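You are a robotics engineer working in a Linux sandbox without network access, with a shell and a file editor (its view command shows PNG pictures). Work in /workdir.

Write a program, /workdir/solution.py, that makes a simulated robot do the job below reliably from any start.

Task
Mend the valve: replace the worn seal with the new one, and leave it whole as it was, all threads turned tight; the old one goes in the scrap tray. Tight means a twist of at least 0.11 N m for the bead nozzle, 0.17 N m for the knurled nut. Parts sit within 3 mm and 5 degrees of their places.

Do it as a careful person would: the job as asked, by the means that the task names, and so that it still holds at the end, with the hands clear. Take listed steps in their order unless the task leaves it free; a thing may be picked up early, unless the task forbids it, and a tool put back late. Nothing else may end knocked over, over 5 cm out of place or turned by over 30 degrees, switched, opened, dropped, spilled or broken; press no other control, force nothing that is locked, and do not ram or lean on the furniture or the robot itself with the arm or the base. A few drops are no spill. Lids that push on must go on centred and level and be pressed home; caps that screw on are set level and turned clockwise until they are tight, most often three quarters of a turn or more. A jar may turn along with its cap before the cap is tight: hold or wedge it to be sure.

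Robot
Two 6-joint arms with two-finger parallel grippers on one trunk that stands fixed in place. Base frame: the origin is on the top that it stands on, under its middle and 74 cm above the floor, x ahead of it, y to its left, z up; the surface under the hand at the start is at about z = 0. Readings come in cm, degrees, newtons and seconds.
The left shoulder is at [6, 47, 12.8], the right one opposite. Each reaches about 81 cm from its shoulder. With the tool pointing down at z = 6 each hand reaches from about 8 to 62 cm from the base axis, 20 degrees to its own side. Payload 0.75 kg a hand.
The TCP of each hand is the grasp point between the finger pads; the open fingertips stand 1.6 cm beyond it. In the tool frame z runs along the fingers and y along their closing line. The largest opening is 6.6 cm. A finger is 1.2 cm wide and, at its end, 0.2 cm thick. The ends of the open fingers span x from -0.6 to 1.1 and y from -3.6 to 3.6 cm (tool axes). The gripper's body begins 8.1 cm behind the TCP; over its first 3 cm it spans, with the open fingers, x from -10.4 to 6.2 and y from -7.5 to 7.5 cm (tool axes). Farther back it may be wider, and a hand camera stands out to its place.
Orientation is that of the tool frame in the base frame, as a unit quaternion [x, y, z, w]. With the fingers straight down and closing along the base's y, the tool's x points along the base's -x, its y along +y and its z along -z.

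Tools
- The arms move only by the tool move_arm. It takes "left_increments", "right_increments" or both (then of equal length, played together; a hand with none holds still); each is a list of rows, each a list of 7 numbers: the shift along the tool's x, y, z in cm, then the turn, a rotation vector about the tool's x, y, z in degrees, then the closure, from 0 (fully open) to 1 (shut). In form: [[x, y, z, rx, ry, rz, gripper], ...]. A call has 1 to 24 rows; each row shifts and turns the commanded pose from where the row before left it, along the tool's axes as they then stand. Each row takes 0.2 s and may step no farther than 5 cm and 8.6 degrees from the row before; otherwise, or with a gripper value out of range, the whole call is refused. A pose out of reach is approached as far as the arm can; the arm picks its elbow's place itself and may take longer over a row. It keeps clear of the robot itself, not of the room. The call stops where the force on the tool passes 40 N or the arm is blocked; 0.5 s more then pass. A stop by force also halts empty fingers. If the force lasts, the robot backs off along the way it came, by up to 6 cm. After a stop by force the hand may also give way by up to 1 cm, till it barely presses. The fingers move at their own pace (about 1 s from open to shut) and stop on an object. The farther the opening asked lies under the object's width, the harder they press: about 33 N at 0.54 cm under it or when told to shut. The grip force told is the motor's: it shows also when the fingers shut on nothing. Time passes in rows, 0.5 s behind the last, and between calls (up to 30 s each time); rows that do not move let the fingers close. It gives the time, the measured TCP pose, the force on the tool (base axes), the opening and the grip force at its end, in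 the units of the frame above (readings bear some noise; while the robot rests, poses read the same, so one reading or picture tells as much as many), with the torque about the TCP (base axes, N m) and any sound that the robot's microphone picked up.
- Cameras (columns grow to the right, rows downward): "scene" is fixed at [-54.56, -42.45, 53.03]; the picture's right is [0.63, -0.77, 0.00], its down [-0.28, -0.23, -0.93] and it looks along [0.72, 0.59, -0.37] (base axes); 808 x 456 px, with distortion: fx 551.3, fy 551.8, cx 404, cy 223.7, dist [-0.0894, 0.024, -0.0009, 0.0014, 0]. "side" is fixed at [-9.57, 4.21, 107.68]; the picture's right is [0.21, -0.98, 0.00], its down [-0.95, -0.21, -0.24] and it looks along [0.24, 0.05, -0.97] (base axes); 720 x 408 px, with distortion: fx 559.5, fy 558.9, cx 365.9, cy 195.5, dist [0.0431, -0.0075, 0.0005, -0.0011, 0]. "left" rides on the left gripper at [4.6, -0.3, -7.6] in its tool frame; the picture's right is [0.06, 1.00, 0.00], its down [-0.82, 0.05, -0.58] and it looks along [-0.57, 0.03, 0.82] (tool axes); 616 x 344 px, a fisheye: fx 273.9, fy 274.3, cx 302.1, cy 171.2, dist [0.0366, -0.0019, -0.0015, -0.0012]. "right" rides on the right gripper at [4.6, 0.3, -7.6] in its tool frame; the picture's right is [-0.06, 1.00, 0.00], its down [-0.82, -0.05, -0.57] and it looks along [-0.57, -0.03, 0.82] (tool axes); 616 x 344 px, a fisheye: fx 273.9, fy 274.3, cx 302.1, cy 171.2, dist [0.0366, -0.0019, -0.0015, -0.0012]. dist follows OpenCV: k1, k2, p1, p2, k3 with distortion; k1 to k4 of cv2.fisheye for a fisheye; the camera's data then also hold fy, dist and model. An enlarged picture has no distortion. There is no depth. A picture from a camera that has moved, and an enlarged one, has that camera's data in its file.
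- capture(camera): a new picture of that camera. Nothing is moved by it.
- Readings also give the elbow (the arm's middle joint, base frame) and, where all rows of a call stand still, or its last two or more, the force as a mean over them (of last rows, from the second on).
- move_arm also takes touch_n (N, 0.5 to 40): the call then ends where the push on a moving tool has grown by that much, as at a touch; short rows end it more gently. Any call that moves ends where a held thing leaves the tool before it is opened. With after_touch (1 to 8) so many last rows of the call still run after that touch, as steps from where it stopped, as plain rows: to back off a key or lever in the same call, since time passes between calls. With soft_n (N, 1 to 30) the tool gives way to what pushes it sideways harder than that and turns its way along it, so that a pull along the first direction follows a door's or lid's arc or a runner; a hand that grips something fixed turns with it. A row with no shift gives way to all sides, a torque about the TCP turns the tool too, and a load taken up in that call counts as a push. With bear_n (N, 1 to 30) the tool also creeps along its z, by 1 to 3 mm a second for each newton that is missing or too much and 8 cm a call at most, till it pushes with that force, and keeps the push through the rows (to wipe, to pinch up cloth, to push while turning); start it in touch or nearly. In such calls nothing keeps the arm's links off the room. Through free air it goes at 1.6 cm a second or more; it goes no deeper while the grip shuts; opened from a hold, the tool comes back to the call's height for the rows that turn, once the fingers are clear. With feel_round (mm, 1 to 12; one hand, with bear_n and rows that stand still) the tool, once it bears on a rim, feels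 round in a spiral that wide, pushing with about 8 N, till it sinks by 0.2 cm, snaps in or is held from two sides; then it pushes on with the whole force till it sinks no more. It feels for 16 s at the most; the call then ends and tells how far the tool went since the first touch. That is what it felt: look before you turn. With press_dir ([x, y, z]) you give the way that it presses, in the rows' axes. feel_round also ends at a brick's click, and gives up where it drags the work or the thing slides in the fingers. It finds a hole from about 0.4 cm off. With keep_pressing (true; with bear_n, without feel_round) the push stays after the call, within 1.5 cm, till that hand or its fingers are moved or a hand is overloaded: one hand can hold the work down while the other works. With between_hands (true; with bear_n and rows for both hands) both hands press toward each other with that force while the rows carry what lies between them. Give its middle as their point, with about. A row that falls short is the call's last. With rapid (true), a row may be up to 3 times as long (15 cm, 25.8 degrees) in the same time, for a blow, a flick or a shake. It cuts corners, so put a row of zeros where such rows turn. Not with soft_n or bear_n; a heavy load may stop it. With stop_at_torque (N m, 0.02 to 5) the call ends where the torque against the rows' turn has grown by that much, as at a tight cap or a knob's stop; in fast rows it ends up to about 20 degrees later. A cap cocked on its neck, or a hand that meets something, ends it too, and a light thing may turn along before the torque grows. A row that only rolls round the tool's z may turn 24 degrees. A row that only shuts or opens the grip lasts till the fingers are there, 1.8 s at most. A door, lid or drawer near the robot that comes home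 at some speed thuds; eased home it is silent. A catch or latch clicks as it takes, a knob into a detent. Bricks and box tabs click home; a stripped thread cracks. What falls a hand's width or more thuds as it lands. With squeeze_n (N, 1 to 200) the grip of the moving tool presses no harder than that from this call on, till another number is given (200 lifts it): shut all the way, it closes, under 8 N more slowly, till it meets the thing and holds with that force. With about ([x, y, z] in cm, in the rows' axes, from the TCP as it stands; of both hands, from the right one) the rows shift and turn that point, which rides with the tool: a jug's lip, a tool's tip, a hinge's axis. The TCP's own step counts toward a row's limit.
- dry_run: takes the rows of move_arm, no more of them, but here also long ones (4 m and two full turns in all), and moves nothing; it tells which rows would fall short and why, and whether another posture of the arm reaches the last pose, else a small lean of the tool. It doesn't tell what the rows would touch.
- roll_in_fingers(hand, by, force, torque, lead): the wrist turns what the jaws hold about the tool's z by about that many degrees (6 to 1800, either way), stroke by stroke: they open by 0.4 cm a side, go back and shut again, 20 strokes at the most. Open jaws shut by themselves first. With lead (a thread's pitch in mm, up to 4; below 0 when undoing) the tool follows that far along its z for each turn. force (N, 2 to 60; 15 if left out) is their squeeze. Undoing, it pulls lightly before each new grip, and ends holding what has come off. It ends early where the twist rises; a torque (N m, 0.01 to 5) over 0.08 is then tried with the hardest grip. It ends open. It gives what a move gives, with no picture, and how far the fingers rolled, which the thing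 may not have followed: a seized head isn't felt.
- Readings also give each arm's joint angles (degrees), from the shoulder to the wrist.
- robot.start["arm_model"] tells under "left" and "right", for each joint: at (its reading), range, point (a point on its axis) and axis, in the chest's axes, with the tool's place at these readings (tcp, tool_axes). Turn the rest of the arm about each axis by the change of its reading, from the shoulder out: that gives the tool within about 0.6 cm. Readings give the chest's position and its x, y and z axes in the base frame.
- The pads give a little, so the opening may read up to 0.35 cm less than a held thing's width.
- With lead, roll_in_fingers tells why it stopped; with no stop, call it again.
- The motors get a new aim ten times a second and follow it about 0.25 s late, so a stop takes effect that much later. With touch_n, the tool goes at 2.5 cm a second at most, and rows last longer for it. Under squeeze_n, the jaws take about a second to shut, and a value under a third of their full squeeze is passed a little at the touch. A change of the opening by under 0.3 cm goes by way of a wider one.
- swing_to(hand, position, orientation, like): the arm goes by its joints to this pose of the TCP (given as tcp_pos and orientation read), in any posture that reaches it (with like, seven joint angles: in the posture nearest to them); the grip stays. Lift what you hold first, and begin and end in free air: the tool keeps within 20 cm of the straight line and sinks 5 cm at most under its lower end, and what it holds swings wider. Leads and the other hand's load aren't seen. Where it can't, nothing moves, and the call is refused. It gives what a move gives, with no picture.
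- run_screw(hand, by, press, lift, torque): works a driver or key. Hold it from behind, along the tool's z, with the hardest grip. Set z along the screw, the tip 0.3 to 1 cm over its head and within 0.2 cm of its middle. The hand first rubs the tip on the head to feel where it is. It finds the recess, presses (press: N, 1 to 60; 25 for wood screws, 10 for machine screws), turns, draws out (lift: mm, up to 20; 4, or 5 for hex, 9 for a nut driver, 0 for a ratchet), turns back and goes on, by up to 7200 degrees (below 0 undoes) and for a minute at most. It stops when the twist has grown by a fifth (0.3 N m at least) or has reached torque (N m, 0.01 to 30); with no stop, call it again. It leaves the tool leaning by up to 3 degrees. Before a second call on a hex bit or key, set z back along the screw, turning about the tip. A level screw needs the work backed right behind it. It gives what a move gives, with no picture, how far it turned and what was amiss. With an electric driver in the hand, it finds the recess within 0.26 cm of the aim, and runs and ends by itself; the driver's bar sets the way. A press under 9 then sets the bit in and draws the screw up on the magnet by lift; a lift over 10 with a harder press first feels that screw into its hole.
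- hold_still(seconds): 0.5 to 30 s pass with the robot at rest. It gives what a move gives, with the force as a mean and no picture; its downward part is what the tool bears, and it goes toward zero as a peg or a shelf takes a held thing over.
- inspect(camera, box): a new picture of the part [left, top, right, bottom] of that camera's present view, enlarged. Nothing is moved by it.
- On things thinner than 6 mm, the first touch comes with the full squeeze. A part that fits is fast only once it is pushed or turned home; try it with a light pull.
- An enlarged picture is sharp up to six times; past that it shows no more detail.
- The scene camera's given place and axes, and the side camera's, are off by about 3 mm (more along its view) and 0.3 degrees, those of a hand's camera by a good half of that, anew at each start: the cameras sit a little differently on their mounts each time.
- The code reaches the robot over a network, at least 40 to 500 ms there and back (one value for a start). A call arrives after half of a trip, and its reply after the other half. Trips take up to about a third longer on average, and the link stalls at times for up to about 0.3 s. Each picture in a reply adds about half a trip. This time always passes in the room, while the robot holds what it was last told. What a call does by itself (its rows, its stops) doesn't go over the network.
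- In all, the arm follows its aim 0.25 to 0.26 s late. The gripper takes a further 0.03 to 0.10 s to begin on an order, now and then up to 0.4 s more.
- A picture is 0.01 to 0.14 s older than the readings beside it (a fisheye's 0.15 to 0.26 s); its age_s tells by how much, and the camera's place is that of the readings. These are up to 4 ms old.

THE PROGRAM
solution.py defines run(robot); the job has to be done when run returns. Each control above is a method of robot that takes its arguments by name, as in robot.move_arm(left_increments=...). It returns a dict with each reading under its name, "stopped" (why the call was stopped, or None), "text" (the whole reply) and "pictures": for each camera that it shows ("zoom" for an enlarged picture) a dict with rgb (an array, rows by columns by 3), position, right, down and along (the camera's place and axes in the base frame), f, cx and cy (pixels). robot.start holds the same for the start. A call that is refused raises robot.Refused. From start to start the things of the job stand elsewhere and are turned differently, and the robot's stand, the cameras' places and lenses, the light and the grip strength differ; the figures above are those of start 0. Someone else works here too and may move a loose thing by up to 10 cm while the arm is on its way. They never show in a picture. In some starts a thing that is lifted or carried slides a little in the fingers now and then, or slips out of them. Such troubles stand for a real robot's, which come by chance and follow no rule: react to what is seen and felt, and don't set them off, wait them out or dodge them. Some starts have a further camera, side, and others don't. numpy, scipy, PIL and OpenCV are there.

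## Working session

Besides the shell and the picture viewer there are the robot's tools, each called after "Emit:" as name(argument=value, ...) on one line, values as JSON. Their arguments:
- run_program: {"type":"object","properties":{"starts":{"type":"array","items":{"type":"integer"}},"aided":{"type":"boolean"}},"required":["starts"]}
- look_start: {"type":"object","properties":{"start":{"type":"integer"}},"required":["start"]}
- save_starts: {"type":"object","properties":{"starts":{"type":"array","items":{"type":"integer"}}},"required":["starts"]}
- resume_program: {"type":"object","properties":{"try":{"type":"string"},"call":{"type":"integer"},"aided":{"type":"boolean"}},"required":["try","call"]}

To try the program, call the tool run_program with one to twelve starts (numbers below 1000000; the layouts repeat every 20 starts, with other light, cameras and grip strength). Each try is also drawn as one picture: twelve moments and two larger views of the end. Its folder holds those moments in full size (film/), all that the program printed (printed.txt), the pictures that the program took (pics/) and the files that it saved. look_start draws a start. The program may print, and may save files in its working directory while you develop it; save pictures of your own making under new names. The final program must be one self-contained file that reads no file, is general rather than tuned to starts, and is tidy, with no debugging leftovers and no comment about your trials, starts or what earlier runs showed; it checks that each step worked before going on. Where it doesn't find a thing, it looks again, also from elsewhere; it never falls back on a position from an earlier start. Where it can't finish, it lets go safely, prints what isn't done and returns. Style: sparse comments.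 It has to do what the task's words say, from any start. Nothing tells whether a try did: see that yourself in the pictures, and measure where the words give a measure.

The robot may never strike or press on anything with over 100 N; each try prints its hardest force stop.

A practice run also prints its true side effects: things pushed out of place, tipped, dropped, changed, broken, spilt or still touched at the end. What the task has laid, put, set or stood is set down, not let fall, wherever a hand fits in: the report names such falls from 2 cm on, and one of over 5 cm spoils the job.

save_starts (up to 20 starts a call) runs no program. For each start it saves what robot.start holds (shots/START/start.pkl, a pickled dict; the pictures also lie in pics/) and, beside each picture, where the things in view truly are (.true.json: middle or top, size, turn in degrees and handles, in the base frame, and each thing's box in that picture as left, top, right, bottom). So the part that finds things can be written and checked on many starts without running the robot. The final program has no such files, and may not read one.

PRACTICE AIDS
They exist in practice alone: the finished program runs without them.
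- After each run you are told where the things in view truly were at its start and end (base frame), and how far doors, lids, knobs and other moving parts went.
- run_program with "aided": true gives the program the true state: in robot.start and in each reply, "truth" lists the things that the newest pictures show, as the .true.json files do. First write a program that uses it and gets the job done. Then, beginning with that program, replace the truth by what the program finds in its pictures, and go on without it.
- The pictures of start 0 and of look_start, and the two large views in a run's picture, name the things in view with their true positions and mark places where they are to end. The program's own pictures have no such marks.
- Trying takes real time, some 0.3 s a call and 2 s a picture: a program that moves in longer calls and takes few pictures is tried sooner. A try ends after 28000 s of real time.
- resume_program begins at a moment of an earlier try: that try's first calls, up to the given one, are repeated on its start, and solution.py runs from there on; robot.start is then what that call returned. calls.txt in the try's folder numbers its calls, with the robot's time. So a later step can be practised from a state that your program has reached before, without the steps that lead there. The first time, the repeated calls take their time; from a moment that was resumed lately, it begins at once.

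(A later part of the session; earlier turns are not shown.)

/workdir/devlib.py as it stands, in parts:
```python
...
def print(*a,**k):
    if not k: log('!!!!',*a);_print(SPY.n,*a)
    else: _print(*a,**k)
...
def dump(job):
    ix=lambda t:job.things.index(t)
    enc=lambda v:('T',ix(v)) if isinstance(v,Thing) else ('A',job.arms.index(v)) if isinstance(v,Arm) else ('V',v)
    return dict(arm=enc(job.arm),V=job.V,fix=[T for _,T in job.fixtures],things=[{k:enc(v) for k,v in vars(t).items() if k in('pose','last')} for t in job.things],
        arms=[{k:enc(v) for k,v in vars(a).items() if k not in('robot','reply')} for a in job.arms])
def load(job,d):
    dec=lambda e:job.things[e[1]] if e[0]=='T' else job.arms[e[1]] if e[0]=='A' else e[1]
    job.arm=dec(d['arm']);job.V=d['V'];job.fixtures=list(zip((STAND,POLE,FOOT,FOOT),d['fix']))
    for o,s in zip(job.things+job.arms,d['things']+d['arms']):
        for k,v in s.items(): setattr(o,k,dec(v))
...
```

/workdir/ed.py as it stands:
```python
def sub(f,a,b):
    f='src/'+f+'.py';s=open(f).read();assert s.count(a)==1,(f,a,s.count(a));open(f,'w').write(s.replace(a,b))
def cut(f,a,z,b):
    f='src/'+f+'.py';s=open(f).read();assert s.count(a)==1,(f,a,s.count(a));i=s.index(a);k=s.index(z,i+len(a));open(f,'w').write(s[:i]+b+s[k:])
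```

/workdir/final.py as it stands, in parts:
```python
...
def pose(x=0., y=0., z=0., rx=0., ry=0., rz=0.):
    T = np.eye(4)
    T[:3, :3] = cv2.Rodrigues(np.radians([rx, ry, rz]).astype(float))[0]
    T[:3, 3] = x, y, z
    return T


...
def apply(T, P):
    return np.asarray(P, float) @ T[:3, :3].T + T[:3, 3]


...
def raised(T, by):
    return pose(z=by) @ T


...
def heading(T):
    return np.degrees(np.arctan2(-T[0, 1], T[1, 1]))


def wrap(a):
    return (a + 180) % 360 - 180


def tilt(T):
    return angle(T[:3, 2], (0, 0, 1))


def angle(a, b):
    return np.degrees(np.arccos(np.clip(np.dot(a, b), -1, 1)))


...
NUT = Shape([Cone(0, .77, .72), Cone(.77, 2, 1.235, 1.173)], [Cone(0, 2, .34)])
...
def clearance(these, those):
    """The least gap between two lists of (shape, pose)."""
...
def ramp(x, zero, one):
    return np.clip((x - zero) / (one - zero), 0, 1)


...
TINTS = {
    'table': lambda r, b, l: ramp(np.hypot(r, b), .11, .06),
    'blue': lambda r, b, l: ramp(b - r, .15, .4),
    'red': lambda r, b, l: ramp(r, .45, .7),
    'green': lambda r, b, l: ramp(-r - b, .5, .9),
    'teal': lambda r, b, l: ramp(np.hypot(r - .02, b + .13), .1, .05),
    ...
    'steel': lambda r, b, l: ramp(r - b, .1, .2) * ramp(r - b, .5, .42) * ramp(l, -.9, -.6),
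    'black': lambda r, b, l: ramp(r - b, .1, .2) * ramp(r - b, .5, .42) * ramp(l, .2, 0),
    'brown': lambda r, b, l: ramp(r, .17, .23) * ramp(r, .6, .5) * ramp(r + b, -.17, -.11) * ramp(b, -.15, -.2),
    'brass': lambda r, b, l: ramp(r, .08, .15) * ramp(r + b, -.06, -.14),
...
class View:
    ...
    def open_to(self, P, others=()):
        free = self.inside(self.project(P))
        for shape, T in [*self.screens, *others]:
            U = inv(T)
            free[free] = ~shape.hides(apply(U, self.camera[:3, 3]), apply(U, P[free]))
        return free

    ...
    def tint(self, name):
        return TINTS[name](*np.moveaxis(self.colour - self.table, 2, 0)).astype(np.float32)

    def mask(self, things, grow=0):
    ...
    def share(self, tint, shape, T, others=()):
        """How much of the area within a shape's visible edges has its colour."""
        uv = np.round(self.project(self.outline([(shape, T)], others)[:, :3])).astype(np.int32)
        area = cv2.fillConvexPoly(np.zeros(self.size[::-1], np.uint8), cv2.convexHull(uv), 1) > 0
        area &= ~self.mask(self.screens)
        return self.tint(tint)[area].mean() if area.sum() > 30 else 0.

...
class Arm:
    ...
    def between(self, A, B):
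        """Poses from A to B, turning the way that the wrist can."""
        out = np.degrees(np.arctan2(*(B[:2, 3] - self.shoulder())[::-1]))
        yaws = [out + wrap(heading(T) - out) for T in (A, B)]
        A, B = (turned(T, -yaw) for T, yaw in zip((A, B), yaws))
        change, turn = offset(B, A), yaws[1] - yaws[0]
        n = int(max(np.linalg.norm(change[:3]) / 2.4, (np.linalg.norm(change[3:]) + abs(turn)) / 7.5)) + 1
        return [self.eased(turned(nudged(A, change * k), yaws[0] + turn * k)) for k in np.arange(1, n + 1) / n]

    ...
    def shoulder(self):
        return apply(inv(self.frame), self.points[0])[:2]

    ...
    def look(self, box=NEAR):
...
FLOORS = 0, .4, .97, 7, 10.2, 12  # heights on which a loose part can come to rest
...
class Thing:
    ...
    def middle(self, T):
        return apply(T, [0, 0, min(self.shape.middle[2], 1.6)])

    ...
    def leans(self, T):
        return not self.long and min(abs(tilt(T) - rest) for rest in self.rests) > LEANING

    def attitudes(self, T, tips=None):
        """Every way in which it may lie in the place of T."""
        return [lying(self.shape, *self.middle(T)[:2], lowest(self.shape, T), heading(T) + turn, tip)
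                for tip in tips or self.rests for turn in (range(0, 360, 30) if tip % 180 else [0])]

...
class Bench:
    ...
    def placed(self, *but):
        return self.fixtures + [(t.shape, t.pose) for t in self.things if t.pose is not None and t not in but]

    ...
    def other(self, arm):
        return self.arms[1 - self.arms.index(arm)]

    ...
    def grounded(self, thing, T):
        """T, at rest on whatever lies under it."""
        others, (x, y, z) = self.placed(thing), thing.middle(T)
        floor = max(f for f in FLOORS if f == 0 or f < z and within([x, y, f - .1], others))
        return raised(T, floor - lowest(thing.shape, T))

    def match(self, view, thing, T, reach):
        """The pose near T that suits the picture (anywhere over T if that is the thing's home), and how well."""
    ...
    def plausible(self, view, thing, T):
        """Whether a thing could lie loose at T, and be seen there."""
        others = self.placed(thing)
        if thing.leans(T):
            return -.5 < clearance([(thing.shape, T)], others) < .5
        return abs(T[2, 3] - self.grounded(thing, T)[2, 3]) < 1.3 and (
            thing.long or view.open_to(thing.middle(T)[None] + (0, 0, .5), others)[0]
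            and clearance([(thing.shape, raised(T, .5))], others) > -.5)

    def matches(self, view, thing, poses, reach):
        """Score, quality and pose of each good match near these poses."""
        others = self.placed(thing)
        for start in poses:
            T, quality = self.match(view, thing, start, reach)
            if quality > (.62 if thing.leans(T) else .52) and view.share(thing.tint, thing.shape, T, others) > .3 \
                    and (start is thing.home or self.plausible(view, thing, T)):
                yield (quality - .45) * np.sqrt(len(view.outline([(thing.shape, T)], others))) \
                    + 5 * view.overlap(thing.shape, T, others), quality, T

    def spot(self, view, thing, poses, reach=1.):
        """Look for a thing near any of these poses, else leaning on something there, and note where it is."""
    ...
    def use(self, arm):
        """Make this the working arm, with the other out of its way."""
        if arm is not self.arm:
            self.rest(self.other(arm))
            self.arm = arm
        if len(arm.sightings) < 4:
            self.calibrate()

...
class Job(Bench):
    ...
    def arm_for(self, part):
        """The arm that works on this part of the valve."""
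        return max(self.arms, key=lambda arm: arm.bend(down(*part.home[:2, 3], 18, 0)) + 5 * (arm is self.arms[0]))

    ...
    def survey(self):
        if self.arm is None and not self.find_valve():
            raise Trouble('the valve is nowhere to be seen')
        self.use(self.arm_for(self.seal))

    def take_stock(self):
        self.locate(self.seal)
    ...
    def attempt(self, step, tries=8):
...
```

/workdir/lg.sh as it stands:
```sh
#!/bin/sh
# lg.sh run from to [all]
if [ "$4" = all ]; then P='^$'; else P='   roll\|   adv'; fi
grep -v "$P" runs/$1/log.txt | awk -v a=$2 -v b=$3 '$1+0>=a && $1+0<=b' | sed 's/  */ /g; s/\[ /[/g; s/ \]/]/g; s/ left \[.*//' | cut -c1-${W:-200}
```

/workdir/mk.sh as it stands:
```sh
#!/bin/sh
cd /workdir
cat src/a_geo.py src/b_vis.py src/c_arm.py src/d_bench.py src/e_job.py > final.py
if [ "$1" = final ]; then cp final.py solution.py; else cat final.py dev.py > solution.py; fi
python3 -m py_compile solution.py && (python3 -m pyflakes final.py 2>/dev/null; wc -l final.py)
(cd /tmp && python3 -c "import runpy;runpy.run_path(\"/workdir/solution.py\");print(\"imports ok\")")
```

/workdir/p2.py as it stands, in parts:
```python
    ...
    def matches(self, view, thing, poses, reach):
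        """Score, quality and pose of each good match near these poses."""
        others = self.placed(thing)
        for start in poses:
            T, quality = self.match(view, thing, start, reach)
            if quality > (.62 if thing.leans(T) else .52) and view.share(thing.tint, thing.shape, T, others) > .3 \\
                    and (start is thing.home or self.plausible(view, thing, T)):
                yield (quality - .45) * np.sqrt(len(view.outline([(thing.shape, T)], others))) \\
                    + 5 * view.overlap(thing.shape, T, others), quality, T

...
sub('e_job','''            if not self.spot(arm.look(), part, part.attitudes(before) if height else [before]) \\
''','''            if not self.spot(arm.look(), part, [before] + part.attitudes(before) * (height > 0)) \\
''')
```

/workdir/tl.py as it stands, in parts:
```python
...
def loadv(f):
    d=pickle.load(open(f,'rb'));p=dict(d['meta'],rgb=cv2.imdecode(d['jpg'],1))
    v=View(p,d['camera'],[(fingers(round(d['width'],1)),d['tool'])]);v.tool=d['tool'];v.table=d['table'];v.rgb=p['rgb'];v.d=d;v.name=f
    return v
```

```bash
cd /workdir && grep -h "spot knurled nut True" runs/038_start*/log.txt | sed 's/  */ /g; s/\[ /[/g; s/ \]/]/g' | grep -v "tilt [0-3] " | cut -c1-230 | head -50; for r in runs/038_start*; do echo $r; grep '!!!!' $r/log.txt | cut -c1-110 | head -14; done
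```

```text
 142 323.8 spot knurled nut True 0.63 p[3.73 -7.39 1.69] t[0.7 -23.] y69.9 tilt 156 exp [2.36 -5.47 0.97] TRUE [([0.0, 4.6, 13.0], 0.0, 0), ([-38.8, -9.3, 1.0], 31.0, 180)]
 493 973.2 spot knurled nut True 0.59 p[2.9 0.17 2.31] t[-57.1 4.8] y-4.8 tilt 92 exp [3.83 -0.75 0.97] TRUE [([-3.0, 15.0, 1.0], -24.0, 0), ([-38.8, -9.3, 1.0], 31.0, 180)]
 541 1166.3 spot knurled nut True 0.73 p[2.95 1.18 2.64] t[-57.2 -2.4] y2.4 tilt 92 exp [3.42 0.37 0.97] TRUE [([-3.0, 15.0, 1.0], -24.0, 0), ([-38.8, -9.3, 1.0], 31.0, 180)]
 567 1280.1 spot knurled nut True 0.6 p[2.84 1.05 2.22] t[-57. -5.1] y5.2 tilt 92 exp [4.1 2.88 0.97] TRUE [([-3.0, 15.0, 1.0], -24.0, 0), ([-38.8, -9.3, 1.0], 31.0, 180)]
 571 1317.2 spot knurled nut True 0.52 p[3.14 0.2 2.07] t[-57.2 -2.9] y2.9 tilt 92 exp [2.84 1.05 2.22] TRUE [([-3.0, 15.0, 1.0], -24.0, 0), ([-38.8, -9.3, 1.0], 31.0, 180)]
 610 1445.9 spot knurled nut True 0.59 p[2.9 1.07 2.68] t[-57.3 0.6] y-0.6 tilt 92 exp [4.26 2.16 0.97] TRUE [([-3.0, 15.0, 1.0], -24.0, 0), ([-38.8, -9.3, 1.0], 31.0, 180)]
 644 1581.3 spot knurled nut True 0.78 p[1.96 7.92 1.95] t[29.2 -47.1] y-58.4 tilt 75 exp [2.75 5.53 0.97] TRUE [([-3.0, 15.0, 1.0], -24.0, 0), ([-38.8, -9.3, 1.0], 31.0, 180)]
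 675 1681.7 spot knurled nut True 0.71 p[1.42 5.76 1.69] t[42.3 34.8] y38.7 tilt 73 exp [3.02 5.6 0.97] TRUE [([-3.0, 15.0, 1.0], -24.0, 0), ([-38.8, -9.3, 1.0], 31.0, 180)]
 784 2074.8 spot knurled nut True 0.62 p[-0.51 6.91 3.07] t[-34.5 19.1] y-25.0 tilt 136 exp [-0.92 7.28 0.97] TRUE [([-3.0, 15.0, 1.0], -24.0, 0), ([-38.8, -9.3, 1.0], 31.0, 180)]
 179 458.5 spot knurled nut True 0.57 p[-3.74 33.59 0.57] t[-57.3 0.5] y-0.5 tilt 92 exp [-3.06 32.42 0.] TRUE [([0.0, 4.6, 13.0], 0.0, 0), ([-21.7, -26.6, -72.7], 249.0, 90)]
 133 266.9 spot knurled nut True 0.7 p[1.52 -4.2 13.14] t[-6.6 -56.9] y83.4 tilt 92 exp [1.76 -1.68 12.] TRUE [([0.0, 4.6, 13.0], 0.0, 0), ([1.6, -3.2, 13.3], 83.0, 90)]
 137 278.4 spot knurled nut True 0.73 p[1.45 -4.23 13.19] t[-6.4 -56.9] y83.6 tilt 92 exp [1.52 -4.2 13.14] TRUE [([0.0, 4.6, 13.0], 0.0, 0), ([1.6, -3.2, 13.3], 83.0, 90)]
 142 287.7 spot knurled nut True [0.7, 'sh0.72'] p[1.47 -4.2 13.18] t[-6.6 -56.9] y83.4 tilt 92 exp [1.45 -4.23 13.19] TRUE [([0.0, 4.6, 13.0], 0.0, 0), ([1.6, -3.2, 13.3], 83.0, 90)]
 172 327.6 spot knurled nut True 0.78 p[-13.23 -7.03 0.88] t[0.4 47.5] y89.5 tilt 56 exp [-13.32 -6.37 0.] TRUE [([0.0, 4.6, 13.0], 0.0, 0), ([-13.1, -6.7, 1.2], 18.0, 55)]
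 528 879.3 spot knurled nut True 0.8 p[-13.32 -7.15 0.78] t[0.9 47.5] y88.9 tilt 56 exp [-13.23 -7.03 0.88] TRUE [([-10.2, -14.1, 1.0], -16.0, 0), ([-13.1, -6.7, 1.2], 18.0, 55)]
 546 908.2 spot knurled nut True 0.78 p[-13.23 -7.19 0.82] t[0.4 47.5] y89.5 tilt 56 exp [-13.24 -6.64 0.] TRUE [([-10.2, -14.1, 1.0], -16.0, 0), ([-13.1, -6.7, 1.2], 18.0, 55)]
 550 921.6 spot knurled nut True 0.8 p[-13.32 -7.14 0.8] t[1. 47.5] y88.8 tilt 56 exp [-13.23 -7.19 0.82] TRUE [([-10.2, -14.1, 1.0], -16.0, 0), ([-13.1, -6.7, 1.2], 18.0, 55)]
 567 950.2 spot knurled nut True 0.79 p[-13.23 -7.19 0.84] t[0.3 47.5] y89.6 tilt 56 exp [-13.18 -6.63 0.] TRUE [([-10.2, -14.1, 1.0], -16.0, 0), ([-13.1, -6.7, 1.2], 18.0, 55)]
 572 964.6 spot knurled nut True 0.8 p[-13.31 -7.13 0.79] t[1. 47.5] y88.8 tilt 56 exp [-13.23 -7.19 0.84] TRUE [([-10.2, -14.1, 1.0], -16.0, 0), ([-13.1, -6.7, 1.2], 18.0, 55)]
 588 992.6 spot knurled nut True 0.78 p[-13.27 -7.18 0.81] t[0.5 47.5] y89.4 tilt 56 exp [-13.2 -6.59 0.] TRUE [([-10.2, -14.1, 1.0], -16.0, 0), ([-13.1, -6.7, 1.2], 18.0, 55)]
 592 1004.1 spot knurled nut True 0.8 p[-13.31 -7.13 0.81] t[0.8 47.5] y89.0 tilt 56 exp [-13.27 -7.18 0.81] TRUE [([-10.2, -14.1, 1.0], -16.0, 0), ([-13.1, -6.7, 1.2], 18.0, 55)]
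 609 1031.4 spot knurled nut True 0.77 p[-13.25 -7.21 0.84] t[0.5 47.5] y89.4 tilt 56 exp [-13.26 -6.6 0.] TRUE [([-10.2, -14.1, 1.0], -16.0, 0), ([-13.1, -6.7, 1.2], 18.0, 55)]
 613 1044.3 spot knurled nut True 0.79 p[-13.31 -7.14 0.8] t[0.9 47.5] y89.0 tilt 56 exp [-13.25 -7.21 0.84] TRUE [([-10.2, -14.1, 1.0], -16.0, 0), ([-13.1, -6.7, 1.2], 18.0, 55)]
 630 1069.6 spot knurled nut True 0.78 p[-13.23 -7.17 0.79] t[0.5 47.5] y89.4 tilt 56 exp [-13.3 -6.56 0.] TRUE [([-10.2, -14.1, 1.0], -16.0, 0), ([-13.1, -6.7, 1.2], 18.0, 55)]
 634 1081.9 spot knurled nut True 0.79 p[-13.29 -7.16 0.78] t[1. 47.5] y88.8 tilt 56 exp [-13.23 -7.17 0.79] TRUE [([-10.2, -14.1, 1.0], -16.0, 0), ([-13.1, -6.7, 1.2], 18.0, 55)]
 650 1109.3 spot knurled nut True 0.79 p[-13.25 -7.19 0.82] t[0.5 47.5] y89.4 tilt 56 exp [-13.27 -6.59 0.] TRUE [([-10.2, -14.1, 1.0], -16.0, 0), ([-13.1, -6.7, 1.2], 18.0, 55)]
 654 1121.9 spot knurled nut True 0.8 p[-13.37 -7.14 0.79] t[2.3 47.4] y87.3 tilt 56 exp [-13.25 -7.19 0.82] TRUE [([-10.2, -14.1, 1.0], -16.0, 0), ([-13.1, -6.7, 1.2], 18.0, 55)]
 672 1150.2 spot knurled nut True 0.79 p[-13.27 -7.19 0.81] t[0.7 47.5] y89.2 tilt 56 exp [-13.17 -6.6 0.] TRUE [([-10.2, -14.1, 1.0], -16.0, 0), ([-13.1, -6.7, 1.2], 18.0, 55)]
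 676 1162.0 spot knurled nut True 0.8 p[-13.32 -7.13 0.79] t[0.8 47.5] y89.0 tilt 56 exp [-13.27 -7.19 0.81] TRUE [([-10.2, -14.1, 1.0], -16.0, 0), ([-13.1, -6.7, 1.2], 18.0, 55)]
 154 356.3 spot knurled nut True 0.76 p[-3.95 -4.58 10.7] t[54.2 0.8] y1.9 tilt 71 exp [-2.07 -5.57 7.] TRUE [([0.0, 4.6, 13.0], 0.0, 0), ([-172.9, -69.1, -72.7], 112.0, 90)]
 167 416.6 spot knurled nut True 0.6 p[-3.18 -2.46 2.28] t[57.2 2.] y-178.0 tilt 92 exp [-3.28 -3.07 0.97] TRUE [([0.0, 4.6, 13.0], 0.0, 0), ([-172.9, -69.1, -72.7], 112.0, 90)]
 468 967.6 spot knurled nut True 0.58 p[-3.11 -0.97 2.14] t[57.2 1.6] y-178.4 tilt 92 exp [-3.24 -2.62 0.97] TRUE [([-6.0, 13.5, 1.0], -15.0, 0), ([-172.9, -69.1, -72.7], 112.0, 90)]
 484 1038.1 spot knurled nut True 0.64 p[-3.22 -1.19 2.33] t[57.3 -0.8] y179.2 tilt 92 exp [-3.6 -2.24 0.97] TRUE [([-6.0, 13.5, 1.0], -15.0, 0), ([-172.9, -69.1, -72.7], 112.0, 90)]
 495 1082.7 spot knurled nut True 0.62 p[-3.12 -0.87 1.9] t[57.2 1.8] y-178.2 tilt 92 exp [-3.52 -2.45 0.97] TRUE [([-6.0, 13.5, 1.0], -15.0, 0), ([-172.9, -69.1, -72.7], 112.0, 90)]
 530 1211.8 spot knurled nut True 0.73 p[2.98 -0.28 1.87] t[-57.1 4.3] y-4.3 tilt 92 exp [2.9 0.96 0.97] TRUE [([-6.0, 13.5, 1.0], -15.0, 0), ([-172.9, -69.1, -72.7], 112.0, 90)]
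 606 1517.5 spot knurled nut True 0.83 p[-6.06 12.6 -0.33] t[2.9 21.9] y85.2 tilt 23 exp [-5.95 14.21 0.] TRUE [([-6.0, 13.5, 1.0], -15.0, 0), ([-172.9, -69.1, -72.7], 112.0, 90)]
 620 1566.8 spot knurled nut True 0.82 p[-6.68 13.86 -0.46] t[13.6 -7.8] y-31.4 tilt 16 exp [-5.96 13.48 -0.11] TRUE [([-6.0, 13.5, 1.0], -15.0, 0), ([-172.9, -69.1, -72.7], 112.0, 90)]
 628 1585.5 spot knurled nut True [0.77, 'sh0.78'] p[-6.24 13.77 -0.3] t[1.9 -5.1] y-32.6 tilt 5 exp [-6.68 13.86 -0.46] TRUE [([-6.0, 13.5, 1.0], -15.0, 0), ([-172.9, -69.1, -72.7], 112.0, 90)]
runs/038_start0
 102  212.3 !!!! Trouble: test drop.
 293  600.6 !!!! Trouble: test drop.
 426  800.6 !!!! Trouble: test drop.
 478  927.6 !!!! Trouble: no hand can get at the knurled nut.
 500 1021.4 !!!! Trouble: the knurled nut does not lie as it did.
 545 1198.6 !!!! Trouble: the knurled nut does not lie as it did.
 550 1223.9 !!!! Trouble: the right arm was stopped.
 578 1336.5 !!!! Trouble: the knurled nut does not lie as it did.
 614 1483.3 !!!! Trouble: the knurled nut does not lie as it did.
 644 1581.3 !!!! Trouble: no hand can get at the knurled nut.
 680 1718.8 !!!! Trouble: the knurled nut does not lie as it did.
 784 2074.8 !!!! Trouble: no hand can get at the knurled nut.
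 785 2096.7 !!!! step 8 Trouble('gave up: lay out the parts') real 3356
runs/038_start1
 100  198.5 !!!! Trouble: test drop.
 326  713.6 !!!! Trouble: test drop.
 409  837.0 !!!! Trouble: test drop.
 468  957.5 !!!! Trouble: the right arm was stopped.
 582 1188.8 !!!! Trouble: the valve housing is nowhere to be seen.
 709 1453.7 !!!! Trouble: the valve housing is nowhere to be seen.
 830 1703.6 !!!! Trouble: the valve housing is nowhere to be seen.
 975 2030.8 !!!! Trouble: the valve housing is nowhere to be seen.
1123 2362.9 !!!! Trouble: the valve housing is nowhere to be seen.
1269 2681.1 !!!! Trouble: the valve housing is nowhere to be seen.
1272 2684.7 !!!! step 6 Trouble('gave up: take off the valve housing') real 4220
runs/038_start10
 114  240.2 !!!! Trouble: the right arm was stopped.
 231  467.6 !!!! Trouble: test drop.
 339  679.7 !!!! Trouble: the nozzle plate is nowhere to be seen.
 447  895.0 !!!! Trouble: the nozzle plate is nowhere to be seen.
 558 1122.7 !!!! Trouble: the nozzle plate is nowhere to be seen.
 669 1346.4 !!!! Trouble: the nozzle plate is nowhere to be seen.
 779 1572.8 !!!! Trouble: the nozzle plate is nowhere to be seen.
 888 1790.2 !!!! Trouble: the nozzle plate is nowhere to be seen.
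 997 2006.7 !!!! Trouble: the nozzle plate is nowhere to be seen.
1000 2011.3 !!!! step 4 Trouble('gave up: take off the nozzle plate') real 3054
runs/038_start12
 112  212.7 !!!! Trouble: test drop.
 324  583.9 !!!! Trouble: test drop.
 337  615.5 !!!! Trouble: the needle seat does not lie as it did.
 472  793.1 !!!! Trouble: test drop.
 535  892.1 !!!! Trouble: the knurled nut does not lie as it did.
 556  933.8 !!!! Trouble: the knurled nut does not lie as it did.
 577  975.8 !!!! Trouble: the knurled nut does not lie as it did.
 598 1015.9 !!!! Trouble: the knurled nut does not lie as it did.
 619 1054.1 !!!! Trouble: the knurled nut does not lie as it did.
 639 1092.8 !!!! Trouble: the knurled nut does not lie as it did.
 661 1135.1 !!!! Trouble: the knurled nut does not lie as it did.
 682 1172.6 !!!! Trouble: the knurled nut does not lie as it did.
 687 1179.4 !!!! step 8 Trouble('gave up: lay out the parts') real 1851
runs/038_start2
 110  232.0 !!!! Trouble: test drop.
 159  391.9 !!!! Trouble: the knurled nut does not lie as it did.
 316  698.4 !!!! Trouble: test drop.
 443  897.6 !!!! Trouble: test drop.
 458  927.6 !!!! Trouble: no hand can get at the knurled nut.
 473 1005.5 !!!! Trouble: the knurled nut does not lie as it did.
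 484 1038.1 !!!! Trouble: no hand can get at the knurled nut.
 500 1120.8 !!!! Trouble: the knurled nut does not lie as it did.
 534 1242.3 !!!! Trouble: the knurled nut does not lie as it did.
 610 1538.9 !!!! Trouble: the knurled nut does not lie as it did.
 654 1621.9 !!!! done, real 2748
runs/038_start4
 107  220.7 !!!! Trouble: test drop.
 206  545.3 !!!! Trouble: the knurled nut is nowhere to be seen.
 262  729.7 !!!! Trouble: the right arm fell short.
 267  736.5 !!!! Trouble: the right arm fell short.
 270  740.0 !!!! Trouble: the right arm fell short.
 272  742.3 !!!! Trouble: the right arm fell short.
 274  744.7 !!!! Trouble: the right arm fell short.
 276  747.0 !!!! Trouble: the right arm fell short.
 277  748.1 !!!! step 2 Trouble('gave up: take off the knurled nut') real 1224
runs/038_start6
  86  202.4 !!!! Trouble: test drop.
 192  434.9 !!!! Trouble: test drop.
 223  491.5 !!!! Trouble: the right hand does not see the valve.
 313  723.5 !!!! Trouble: the nozzle plate is nowhere to be seen.
 406  871.9 !!!! Trouble: test drop.
 437  919.6 !!!! Trouble: the needle seat slipped out of the fingers.
 542 1092.4 !!!! Trouble: test drop.
 636 1302.7 !!!! Trouble: no hand can get at the knurled nut.
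 646 1349.0 !!!! Trouble: no hand can get at the knurled nut.
 656 1388.3 !!!! Trouble: no hand can get at the knurled nut.
 665 1432.0 !!!! Trouble: no hand can get at the knurled nut.
 674 1475.1 !!!! Trouble: no hand can get at the knurled nut.
 683 1518.1 !!!! Trouble: no hand can get at the knurled nut.
 692 1554.3 !!!! Trouble: no hand can get at the knurled nut.
runs/038_start7
 111  211.4 !!!! Trouble: the right arm was stopped.
 313  525.5 !!!! Trouble: test drop.
 397  657.0 !!!! Trouble: test drop.
 431  723.8 !!!! Trouble: the right arm has no free way.
 477  840.4 !!!! Trouble: the left arm has no free way.
 514  924.4 !!!! Trouble: the right arm has no free way.
 571 1048.2 !!!! Trouble: the left arm has no free way.
 575 1077.5 !!!! Trouble: the left arm has no free way.
 577 1098.6 !!!! Trouble: the left arm has no free way.
 578 1116.4 !!!! Trouble: the left arm has no free way.
 579 1132.6 !!!! step 6 Trouble('gave up: take off the valve housing') real 1943
```

```bash
cd /workdir && cat mont.py; ls runs/038_start0/o0541* runs/038_start0/o0493* runs/038_start0/o0644* runs/038_start2/o0530* runs/038_start2/o0484* runs/038_start2/o0154*; python3 - <<'E'
import cv2,numpy as np,glob
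fs=['runs/038_start0/o0541_spot.jpg','runs/038_start0/o0644_spot.jpg','runs/038_start0/o0784_spot.jpg','runs/038_start2/o0530_spot.jpg','runs/038_start2/o0484_spot.jpg','runs/038_start2/o0154_spot.jpg']
ims=[cv2.resize(cv2.imread(f),(600,380)) for f in fs]
cv2.imwrite('v/a.png',np.vstack([np.hstack(ims[:3]),np.hstack(ims[3:])]))
E
```

```text
import cv2,numpy as np,sys,os
def mont(fs,out,cols=3,w=616,label=True):
    ims=[]
    for f in fs:
        im=cv2.imread(f) if isinstance(f,str) else f.copy()
        h=int(round(im.shape[0]*w/im.shape[1]))
        im=cv2.resize(im,(w,h),interpolation=cv2.INTER_AREA if im.shape[1]>w else cv2.INTER_CUBIC)
        if label and isinstance(f,str): cv2.putText(im,os.path.basename(f)[:-4],(3,14),0,0.5,(0,255,255),1)
        ims.append(im)
    H=max(i.shape[0] for i in ims)
    ims=[np.pad(i,((0,H-i.shape[0]),(0,0),(0,0))) for i in ims]
    while len(ims)%cols: ims.append(np.zeros_like(ims[0]))
    cv2.imwrite(out,np.vstack([np.hstack(ims[r:r+cols]) for r in range(0,len(ims),cols)]))
if __name__=='__main__':
    mont(sys.argv[3:],'v/a.png',int(sys.argv[1]),int(sys.argv[2]))
runs/038_start0/o0493_spot.jpg
runs/038_start0/o0541_spot.jpg
runs/038_start0/o0644_spot.jpg
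runs/038_start2/o0154_spot.jpg
runs/038_start2/o0484_spot.jpg
runs/038_start2/o0530_spot.jpg
```

View /workdir/v/a.png

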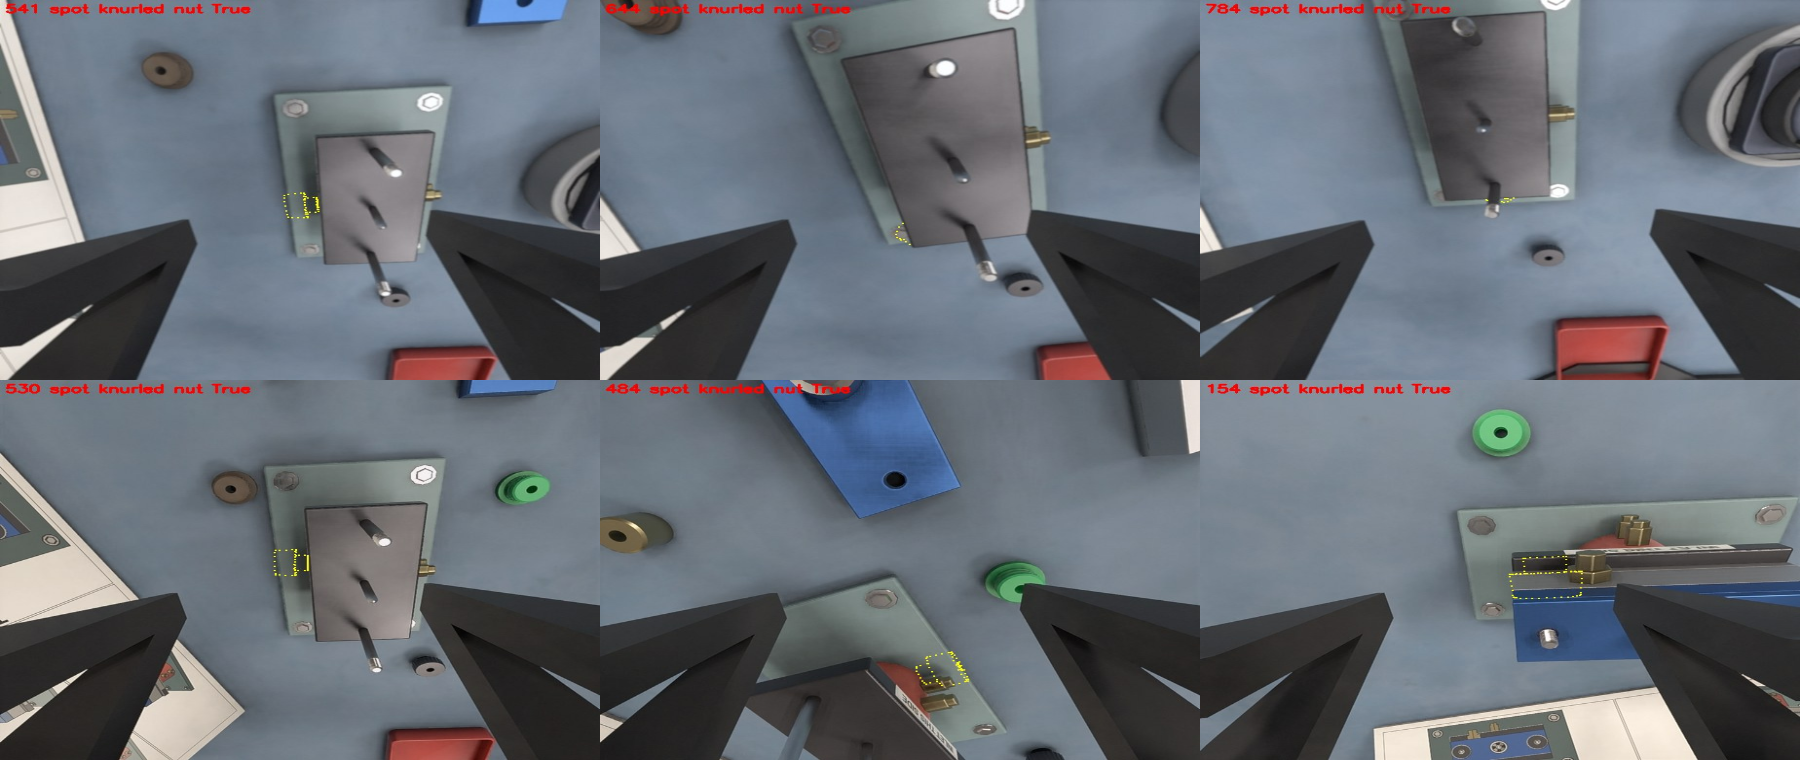

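```bash
cd /workdir && cat > t37.py <<'E'
from tl import *
import re
rows=[];teal=[]
for f in sorted(glob.glob('runs/0[23]*/log.txt')):
    run=f.split('/')[1]
    for l in open(f):
        m=re.match(r'\s*(\d+)\s+\S+ spot knurled nut True .*?p\[(.*?)\] t\[(.*?)\] y(\S+) tilt (\d+).*TRUE (.*)',l)
        if not m: continue
        n=int(m[1]);p=np.array(m[2].split(),float);t=np.radians(np.array(m[3].split(),float));ti=int(m[5])
        try: v=loadv(f'runs/{run}/v{n:04d}.pkl')
        except Exception: continue
        z=np.r_[t,np.sqrt(max(1-t@t,0))]*(1 if ti<=90 else -1);z/=np.linalg.norm(z)
        T=np.eye(4);T[:3,3]=p;T[:3,:3]=Rotation.align_vectors([z],[[0,0,1]])[0].as_matrix()
        tr=eval(m[6]);mid=apply(T,[0,0,1])
        good=(not tr) or min(np.linalg.norm(np.array(c[0])-mid) for c in tr)<1.5
        area=v.mask([(NUT,T)])&~v.mask(v.screens)
        if area.sum()<30: continue
        C=(v.colour-v.table)[area];r,b,L=np.median(C,0)
        rows.append((run,n,good,ti,r,b,r-b,L,v.tint('black')[area].mean()))
pickle.dump(rows,open('nutcol.pkl','wb'))
G=np.array([r[4:] for r in rows if r[2]]);print(len(G));print(np.percentile(G,[0,1,5,25,50,75,95,99,100],axis=0))
for r in rows:
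    if not r[2] or r[-1]<.5: print(r[:4],np.array(r[4:]))
E
python3 t37.py
```

```text
305
[[ 0.04 -0.12  0.02 -1.6   0.27]
 [ 0.07 -0.12  0.09 -1.39  0.29]
 [ 0.12 -0.11  0.18 -1.14  0.59]
 [ 0.15 -0.11  0.25 -0.8   0.75]
 [ 0.16 -0.1   0.26 -0.63  0.77]
 [ 0.17 -0.09  0.27 -0.54  0.8 ]
 [ 0.17 -0.06  0.28 -0.43  0.84]
 [ 0.18 -0.02  0.29 -0.31  0.86]
 [ 0.18  0.02  0.3  -0.27  0.87]]
('028_start19', 107, np.False_, 92) [ 0.16 -0.12  0.29 -1.13  0.89]
('028_start19', 117, np.False_, 92) [ 0.15 -0.12  0.27 -1.07  0.85]
('028_start19', 127, np.False_, 92) [ 0.05 -0.13  0.18 -0.88  0.73]
('028_start5', 136, np.False_, 92) [ 0.02 -0.13  0.15 -0.86  0.43]
('028_start7', 149, np.True_, 180) [ 0.06 -0.02  0.09 -1.4   0.4 ]
('028_start7', 183, np.True_, 92) [ 0.06 -0.03  0.09 -1.2   0.45]
('028_start7', 189, np.True_, 92) [ 0.04  0.02  0.02 -1.6   0.33]
('029_start12', 822, np.True_, 56) [ 0.1  -0.04  0.14 -1.21  0.35]
('038_start0', 142, np.False_, 156) [ 0.01 -0.14  0.15 -0.17  0.53]
('038_start0', 493, np.False_, 92) [ 0.05 -0.13  0.18 -0.36  0.77]
('038_start0', 541, np.False_, 92) [ 0.01 -0.14  0.15 -0.34  0.47]
('038_start0', 567, np.False_, 92) [ 0.01 -0.14  0.15 -0.4   0.49]
('038_start0', 571, np.False_, 92) [ 0.02 -0.13  0.15 -0.3   0.37]
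('038_start0', 610, np.False_, 92) [ 0.   -0.14  0.14 -0.45  0.42]
('038_start0', 644, np.False_, 75) [ 0.17 -0.11  0.29 -0.42  0.96]
('038_start0', 675, np.False_, 73) [ 0.16 -0.12  0.28 -0.15  0.88]
('038_start0', 784, np.False_, 136) [ 0.17 -0.12  0.29 -0.49  0.96]
('038_start1', 179, np.False_, 92) [ 0.12 -0.03  0.16 -0.45  0.39]
('038_start12', 528, np.True_, 56) [ 0.07 -0.02  0.09 -1.16  0.27]
('038_start12', 550, np.True_, 56) [ 0.07 -0.02  0.09 -1.16  0.29]
('038_start12', 572, np.True_, 56) [ 0.07 -0.02  0.1  -1.14  0.3 ]
('038_start12', 592, np.True_, 56) [ 0.07 -0.02  0.09 -1.15  0.3 ]
('038_start12', 613, np.True_, 56) [ 0.08 -0.02  0.1  -1.13  0.32]
('038_start12', 634, np.True_, 56) [ 0.07 -0.02  0.08 -1.15  0.27]
('038_start12', 654, np.True_, 56) [ 0.07 -0.03  0.1  -1.14  0.28]
('038_start12', 676, np.True_, 56) [ 0.07 -0.03  0.1  -1.15  0.29]
('038_start2', 154, np.False_, 71) [ 0.09 -0.11  0.2  -0.74  0.62]
('038_start2', 167, np.False_, 92) [ 0.02 -0.12  0.15 -0.02  0.42]
('038_start2', 468, np.False_, 92) [ 0.02 -0.13  0.15 -0.12  0.33]
('038_start2', 484, np.False_, 92) [ 0.02 -0.13  0.15 -0.14  0.3 ]
('038_start2', 495, np.False_, 92) [ 0.02 -0.13  0.14 -0.12  0.31]
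('038_start2', 530, np.False_, 92) [ 0.02 -0.13  0.14 -0.44  0.46]
```

```bash
cd /workdir && python3 - <<'E'
from ed import *
sub('c_arm',"""        out = np.degrees(np.arctan2(*(B[:2, 3] - self.shoulder())[::-1]))
        yaws = [out + wrap(heading(T) - out) for T in (A, B)]
""","""        outs = [np.degrees(np.arctan2(*(T[:2, 3] - self.shoulder())[::-1])) for T in (A, B)]
        yaws = [out + wrap(heading(T) - out) for T, out in zip((A, B), outs)]
""")
sub('b_vis',"""    'black': lambda r, b, l: ramp(r - b, .1, .2) * ramp(r - b, .5, .42) * ramp(l, .2, 0),
""","""    'black': lambda r, b, l: ramp(r - b, .1, .2) * ramp(r - b, .5, .42) * ramp(l, .2, 0) * (1 - TINTS['teal'](r, b, l)),
""")
cut('d_bench',"""        others = self.placed(thing)
        if thing.leans(T):
            return -.5""","    def matches(","""        others = self.placed(thing)
        if not (thing.long or view.open_to(thing.middle(T)[None] + (0, 0, .5), others)[0]):
            return False
        if thing.leans(T):
            return abs(clearance([(thing.shape, T)], others)) < .5
        return abs(T[2, 3] - self.grounded(thing, T)[2, 3]) < 1.3 \\
            and (thing.long or clearance([(thing.shape, raised(T, .5))], others) > -.5)

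""")
sub('d_bench',"""            if quality > (.62 if thing.leans(T) else .52) and view.share(thing.tint, thing.shape, T, others) > .3 \\
""","""            if quality > (.62 if thing.leans(T) else .52) \\
                    and view.share(thing.tint, thing.shape, T, others) > (.15 if quality > .72 else .3) \\
""")
sub('e_job',"""            if not self.spot(arm.look(), part, [before] + part.attitudes(before) * (height > 0)) \\
                    or angle(part.pose[:3, 2], before[:3, 2]) > 20:
""","""            poses = [before] + (part.attitudes(before) if height and not part.leans(before) else [])
            if not self.spot(arm.look(), part, poses) or angle(part.pose[:3, 2], before[:3, 2]) > 20:
""")
sub('e_job',"""        self.use(self.arm_for(self.seal))

    def take_stock""","""        first = self.arm_for(self.seal)
        self.use(first)
        self.attempt(functools.partial(self.use, self.other(first)), 1)
        self.use(first)

    def take_stock""")
E
awk 'length>120{print FILENAME": "FNR": "length}' src/*.py
grep -l "slipped" runs/0[23]*/printed.txt | while read f; do d=$(dirname $f); echo $d $(grep -h "slipped" $f | tr '\n' ';'); done
```

```text
runs/024_start0 step 4 Slipped('the nozzle plate slipped out of the fingers') real 539;
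runs/026_start12 144 Trouble: the knurled nut slipped out of the fingers.;
runs/026_start4 851 Trouble: the knurled nut slipped out of the fingers.;
runs/029_start12 482 Trouble: the needle seat slipped out of the fingers.;
runs/029_start14 275 Trouble: the valve housing slipped out of the fingers.;
runs/029_start4 103 Trouble: the knurled nut slipped out of the fingers.;
runs/034_start31 Trouble: the needle seat slipped out of the fingers.;
runs/034_start39 Trouble: the needle seat slipped out of the fingers.;Trouble: the needle seat slipped out of the fingers.;
runs/038_start6 437 Trouble: the needle seat slipped out of the fingers.;
```

```bash
cd /workdir && W=190 ./lg.sh 029_start14 262 330 | head -50; echo; tail -5 runs/029_start14/printed.txt; ls runs/024_start0 | head -20; grep -n "plate" runs/024_start0/log.txt | tail -12 | cut -c1-220; ls runs | sed 's/_.*//' | uniq -c | tr '\n' ' '
```

```text
 266 444.1 lower True p[0.03 0.23 10.33] t[-0.1 -0.1] y89.8 load [-0.9 -0.05] F [-0.6, 0.4, 2.0] Mz -0.01 w 5.24 0.1
 268 446.1 lower True p[0.02 0.24 9.39] t[-0.1 -0.1] y89.8 load [-0.2 -0.01] F [-0.3, 0.2, 1.4] Mz 0.02 w 5.24 0.1
 269 447.3 grip None p[-0.07 0.22 9.22] t[-0. -0.2] y89.9 load [2.4 0.1] F [-0.1, 0.6, 4.0] Mz -0.02 w 3.96 32.5
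 269 447.3 >> withdraw
 275 455.2 !!!! Trouble: the valve housing slipped out of the fingers.
 275 455.2 >> recover
 276 456.4 grip None p[-0.08 0.14 12.86] t[0.3 0.] y90.3 load [-7.4 -0.31] F [0.8, 1.1, -3.4] Mz -0.01 w 3.18 0.1
 279 460.1 lift True p[-0.05 0.15 18.78] t[0.4 0.1] y90.2 load [1.9 -0.05] F [0.4, 1.6, -1.5] Mz 0.03 w 3.18 0.0
 280 460.9 travel right p[0. 0. 19.] t[-0. -0.] y90.0 miss [0.01 -0.02 0.04 -0.57 0.22 0.2] calls 1
 282 462.0 spot valve housing True [0.83, 'sh0.94'] p[0.05 -0.08 7.07] t[0. 0.7] y-0.0 tilt 1 exp [0. 0. 7.] TRUE [([-0.8, 0.0, 8.6], 0.0, 0)]
 282 462.0 >> pull_off valve housing
 283 464.0 grip None p[0.04 -0.03 19.2] t[-0. 0.7] y90.2 load [3.2 0.18] F [0.5, -0.7, -0.2] Mz -0.02 w 5.26 0.1
 285 465.7 travel right p[0.05 0.2 17.3] t[0. 0.7] y90.0 miss [0.01 -0. 0.13 0.06 -0.19 0.16] calls 2
 287 466.8 sight right True [0.79] corr [0.01 0.01 -0.03 0.01 0.02 0.04]
 294 475.3 lower True p[0. 0.18 10.37] t[0. 0.8] y89.8 load [-0.9 -0.03] F [-0.4, -0.2, 1.7] Mz 0.0 w 5.26 0.0
 296 477.4 lower True p[0. 0.21 9.41] t[-0.1 0.7] y89.8 load [-0.6 -0.] F [0.5, 0.0, 0.6] Mz 0.01 w 5.26 0.0
 297 479.1 grip None p[-0.11 0.24 9.36] t[-0.1 0.8] y90.0 load [6.4 0.25] F [0.2, 0.9, 7.6] Mz 0.02 w 3.95 32.3
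 297 479.1 >> withdraw
 310 495.3 lift True p[-0.01 -0.16 14.92] t[0.4 0.5] y0.0 load [-13.7 -0.51] F [0.9, 0.7, -6.1] Mz 0.02 w 3.95 32.4
 310 495.3 >> put 
 314 505.6 travel right p[-10.5 13.79 6.29] t[-0.1 0.] y90.0 miss [0.09 -0.12 -0.3 -0.28 0.12 0.01] calls 4
 316 506.7 measure valve housing True [0.77, 0.77] slid [-0.15 -0.03 0.06 0.75 -0.8 -0.04] g [0.12 -0.05 2.35] slant -0.6 p[-10.26 13.42 3.64] t[-0.5 -0.5] y0.0 TRUE [([-11.1, 13.4, 5.2], 0.
 321 514.0 lower True p[-10.52 13.64 0.92] t[-0.2 -0.6] y-0.0 load [-1.3 -0.1] F [0.5, -2.8, -2.8] Mz -0.03 w 3.95 32.3
 325 518.3 lower False p[-10.53 13.63 -0.] t[-0.2 -0.1] y-0.0 load [5.2 0.25] F [-0.6, 1.1, 3.7] Mz -0.01 w 3.95 32.7
 326 519.3 grip None p[-10.56 13.79 2.26] t[0.4 0.5] y89.9 load [3.4 -0.01] F [-0.5, 3.2, 1.9] Mz 0.02 w 5.24 0.0
 329 523.2 lift True p[-10.56 13.66 7.35] t[0.5 1.5] y89.9 load [-4.8 -0.17] F [1.1, 2.4, -2.9] Mz -0.02 w 5.24 0.0

275 Trouble: the valve housing slipped out of the fingers.
930 done, real 1931
calls.txt
ck00_call0.pkl
ck01_call20.pkl
ck02_call28.pkl
ck03_call98.pkl
ck04_call179.pkl
film
film.png
log.txt
o0007_sight.jpg
o0011_leaflet.jpg
o0014_sight.jpg
o0017_sight.jpg
o0020_sight.jpg
o0022_hints.jpg
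o0025_hints.jpg
o0028_spot.jpg
o0033_sight.jpg
o0083_measure.jpg
o0098_spot.jpg
149: 179  325.6 >> pull_off nozzle plate
163: 196  347.1 measure nozzle plate [0.77, 0.77] slid [ 0.   -0.05 -0.02 -0.16  0.05  0.12] g [ 0.25 -0.04  1.66] tilt 0.1 p[-0.04  0.04 10.18] t[ 0.2 -0. ] y-0.0 TRUE [([0.0, 0.0, 11.6], 0.0, 0)]
198:<run_path>.Slipped: the nozzle plate slipped out of the fingers
      1 002       1 003       1 004       1 005       1 006       1 007       1 008       1 009       1 010       1 011       1 012       1 013       1 014       1 015       1 016       1 017       1 018       1 019       1 020       1 021       1 022       3 023       6 024       2 025      12 026       1 027       6 028      10 029       1 030      12 031       1 032       1 033      10 034       1 035       1 036       8 038 
```

```bash
cd /workdir && cat > t38.py <<'E'
from tl import *
import re,multiprocessing as mp
st=pickle.load(open('shots/11/start.pkl','rb'))
class R:
    start=st;Refused=KeyError
def one(a):
    run,l=a
    m=re.match(r'\s*(\d+)\s+\S+ spot (.*?) (True|False) .*exp \[(.*?)\] TRUE (.*)',l)
    n=int(m[1]);name=m[2];exp=np.array(m[4].split(),float);tr=eval(m[5])
    try: v=loadv(f'runs/{run}/v{n:04d}.pkl')
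    except Exception: return
    job=Job(R());job.arm=job.arms[0];job.arm.frame=v.d['frame']
    for t,T in zip(job.things,v.d['poses']): t.pose=T
    c=[t for t in job.things if t.name==name];c=min(c,key=lambda t:-1 if t.pose is None else np.linalg.norm(t.pose[:3,3]-exp))
    c.pose=None;c.last=pose(*exp)
    ok=job.spot(v,c,c.attitudes(pose(*exp[:2],min(FLOORS,key=lambda f:abs(f-exp[2]+.5)))),1.5)
    d=ok and min(np.linalg.norm(np.array(x[0])-c.middle(c.pose)) for x in tr)
    return '%s %d %s was %s now %s off %.1f %s'%(run,n,name,m[3],ok,d,ok and round(tilt(c.pose)))
jobs=[]
for run,ns in (('038_start0',(142,493,541,567,571,610,644,675,784)),('038_start1',(179,)),('038_start2',(154,167,468,484,495,530,606,620)),('038_start12',(133,172,528,535,550,556,577)),('028_start7',(149,183,189)),('028_start19',(107,117,127)),('028_start5',(136,))):
    for l in open(f'runs/{run}/log.txt'):
        if ' spot ' in l and int(l.split()[0]) in ns: jobs.append((run,l))
with mp.Pool(4) as p:
    for r in p.map(one,jobs): print(r)
E
nproc; OMP_NUM_THREADS=1 python3 t38.py; python3 t36.py
```

```text
2
038_start0 142 knurled nut was True now True off 17.4 157
038_start0 493 knurled nut was True now False off 0.0 False
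038_start0 541 knurled nut was True now False off 0.0 False
038_start0 567 knurled nut was True now False off 0.0 False
038_start0 571 knurled nut was True now False off 0.0 False
038_start0 610 knurled nut was True now False off 0.0 False
038_start0 644 knurled nut was True now False off 0.0 False
038_start0 675 knurled nut was True now False off 0.0 False
038_start0 784 knurled nut was True now False off 0.0 False
038_start1 179 knurled nut was True now True off 31.5 92
038_start2 154 knurled nut was True now True off 10.3 108
038_start2 167 knurled nut was True now False off 0.0 False
038_start2 468 knurled nut was True now False off 0.0 False
038_start2 484 knurled nut was True now False off 0.0 False
038_start2 495 knurled nut was True now False off 0.0 False
038_start2 530 knurled nut was True now False off 0.0 False
038_start2 606 knurled nut was True now True off 1.2 92
038_start2 620 knurled nut was True now False off 0.0 False
038_start12 133 knurled nut was True now True off 0.2 92
038_start12 172 knurled nut was True now True off 0.6 56
038_start12 528 knurled nut was True now True off 0.5 56
038_start12 535 knurled nut was False now True off 0.5 56
038_start12 550 knurled nut was True now True off 0.5 56
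038_start12 556 knurled nut was False now True off 0.5 56
038_start12 577 knurled nut was False now True off 0.5 56
028_start7 149 knurled nut was True now True off 0.7 180
028_start7 183 knurled nut was True now True off 0.5 92
028_start7 189 knurled nut was True now True off 0.5 92
028_start19 107 knurled nut was True now False off 0.0 False
028_start19 117 knurled nut was True now False off 0.0 False
028_start19 127 knurled nut was True now False off 0.0 False
028_start5 136 knurled nut was True now True off 1.2 80
295 True (array([-0.65, -0.18, 11.47]), array([-0.58, -0.13,  0.8 ]), 37, np.float64(0.82)) 8.7s
295 True (array([-0.65, -0.18, 11.46]), array([-0.58, -0.13,  0.8 ]), 37, np.float64(0.82)) 13.5s
305 True (array([-0.6 , -0.13, 11.42]), array([-0.59, -0.16,  0.79]), 37, np.float64(0.82)) 7.6s
305 True (array([-0.6 , -0.13, 11.43]), array([-0.59, -0.16,  0.79]), 37, np.float64(0.81)) 13.8s
311 True (array([ 0.13, -0.53, 11.82]), array([-0.62, -0.09,  0.78]), 39, np.float64(0.81)) 8.5s
311 True (array([ 0.13, -0.53, 11.83]), array([-0.62, -0.09,  0.78]), 39, np.float64(0.8)) 12.0s
317 True (array([-0.06, -0.53, 11.73]), array([-0.62, -0.07,  0.78]), 39, np.float64(0.82)) 8.9s
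317 True (array([-0.07, -0.53, 11.73]), array([-0.62, -0.07,  0.78]), 39, np.float64(0.83)) 11.9s
323 True (array([-0.67, -0.15, 11.47]), array([-0.59, -0.13,  0.8 ]), 37, np.float64(0.81)) 7.8s
323 True (array([-0.67, -0.15, 11.48]), array([-0.59, -0.13,  0.8 ]), 37, np.float64(0.81)) 10.6s
336 True (array([-0.64, -0.19, 11.48]), array([-0.58, -0.13,  0.8 ]), 36, np.float64(0.82)) 8.9s
336 True (array([-0.63, -0.19, 11.48]), array([-0.58, -0.13,  0.8 ]), 36, np.float64(0.83)) 15.8s
356 True (array([-0.64, -0.15, 11.36]), array([-0.58, -0.13,  0.8 ]), 37, np.float64(0.81)) 9.5s
356 True (array([-0.64, -0.15, 11.36]), array([-0.58, -0.13,  0.8 ]), 37, np.float64(0.81)) 10.7s
```

```bash
cd /workdir && ./mk.sh final && rm -rf src_039 && cp -r src src_039 && cp solution.py sol_039.py
```

```text
1542 final.py
imports ok
```

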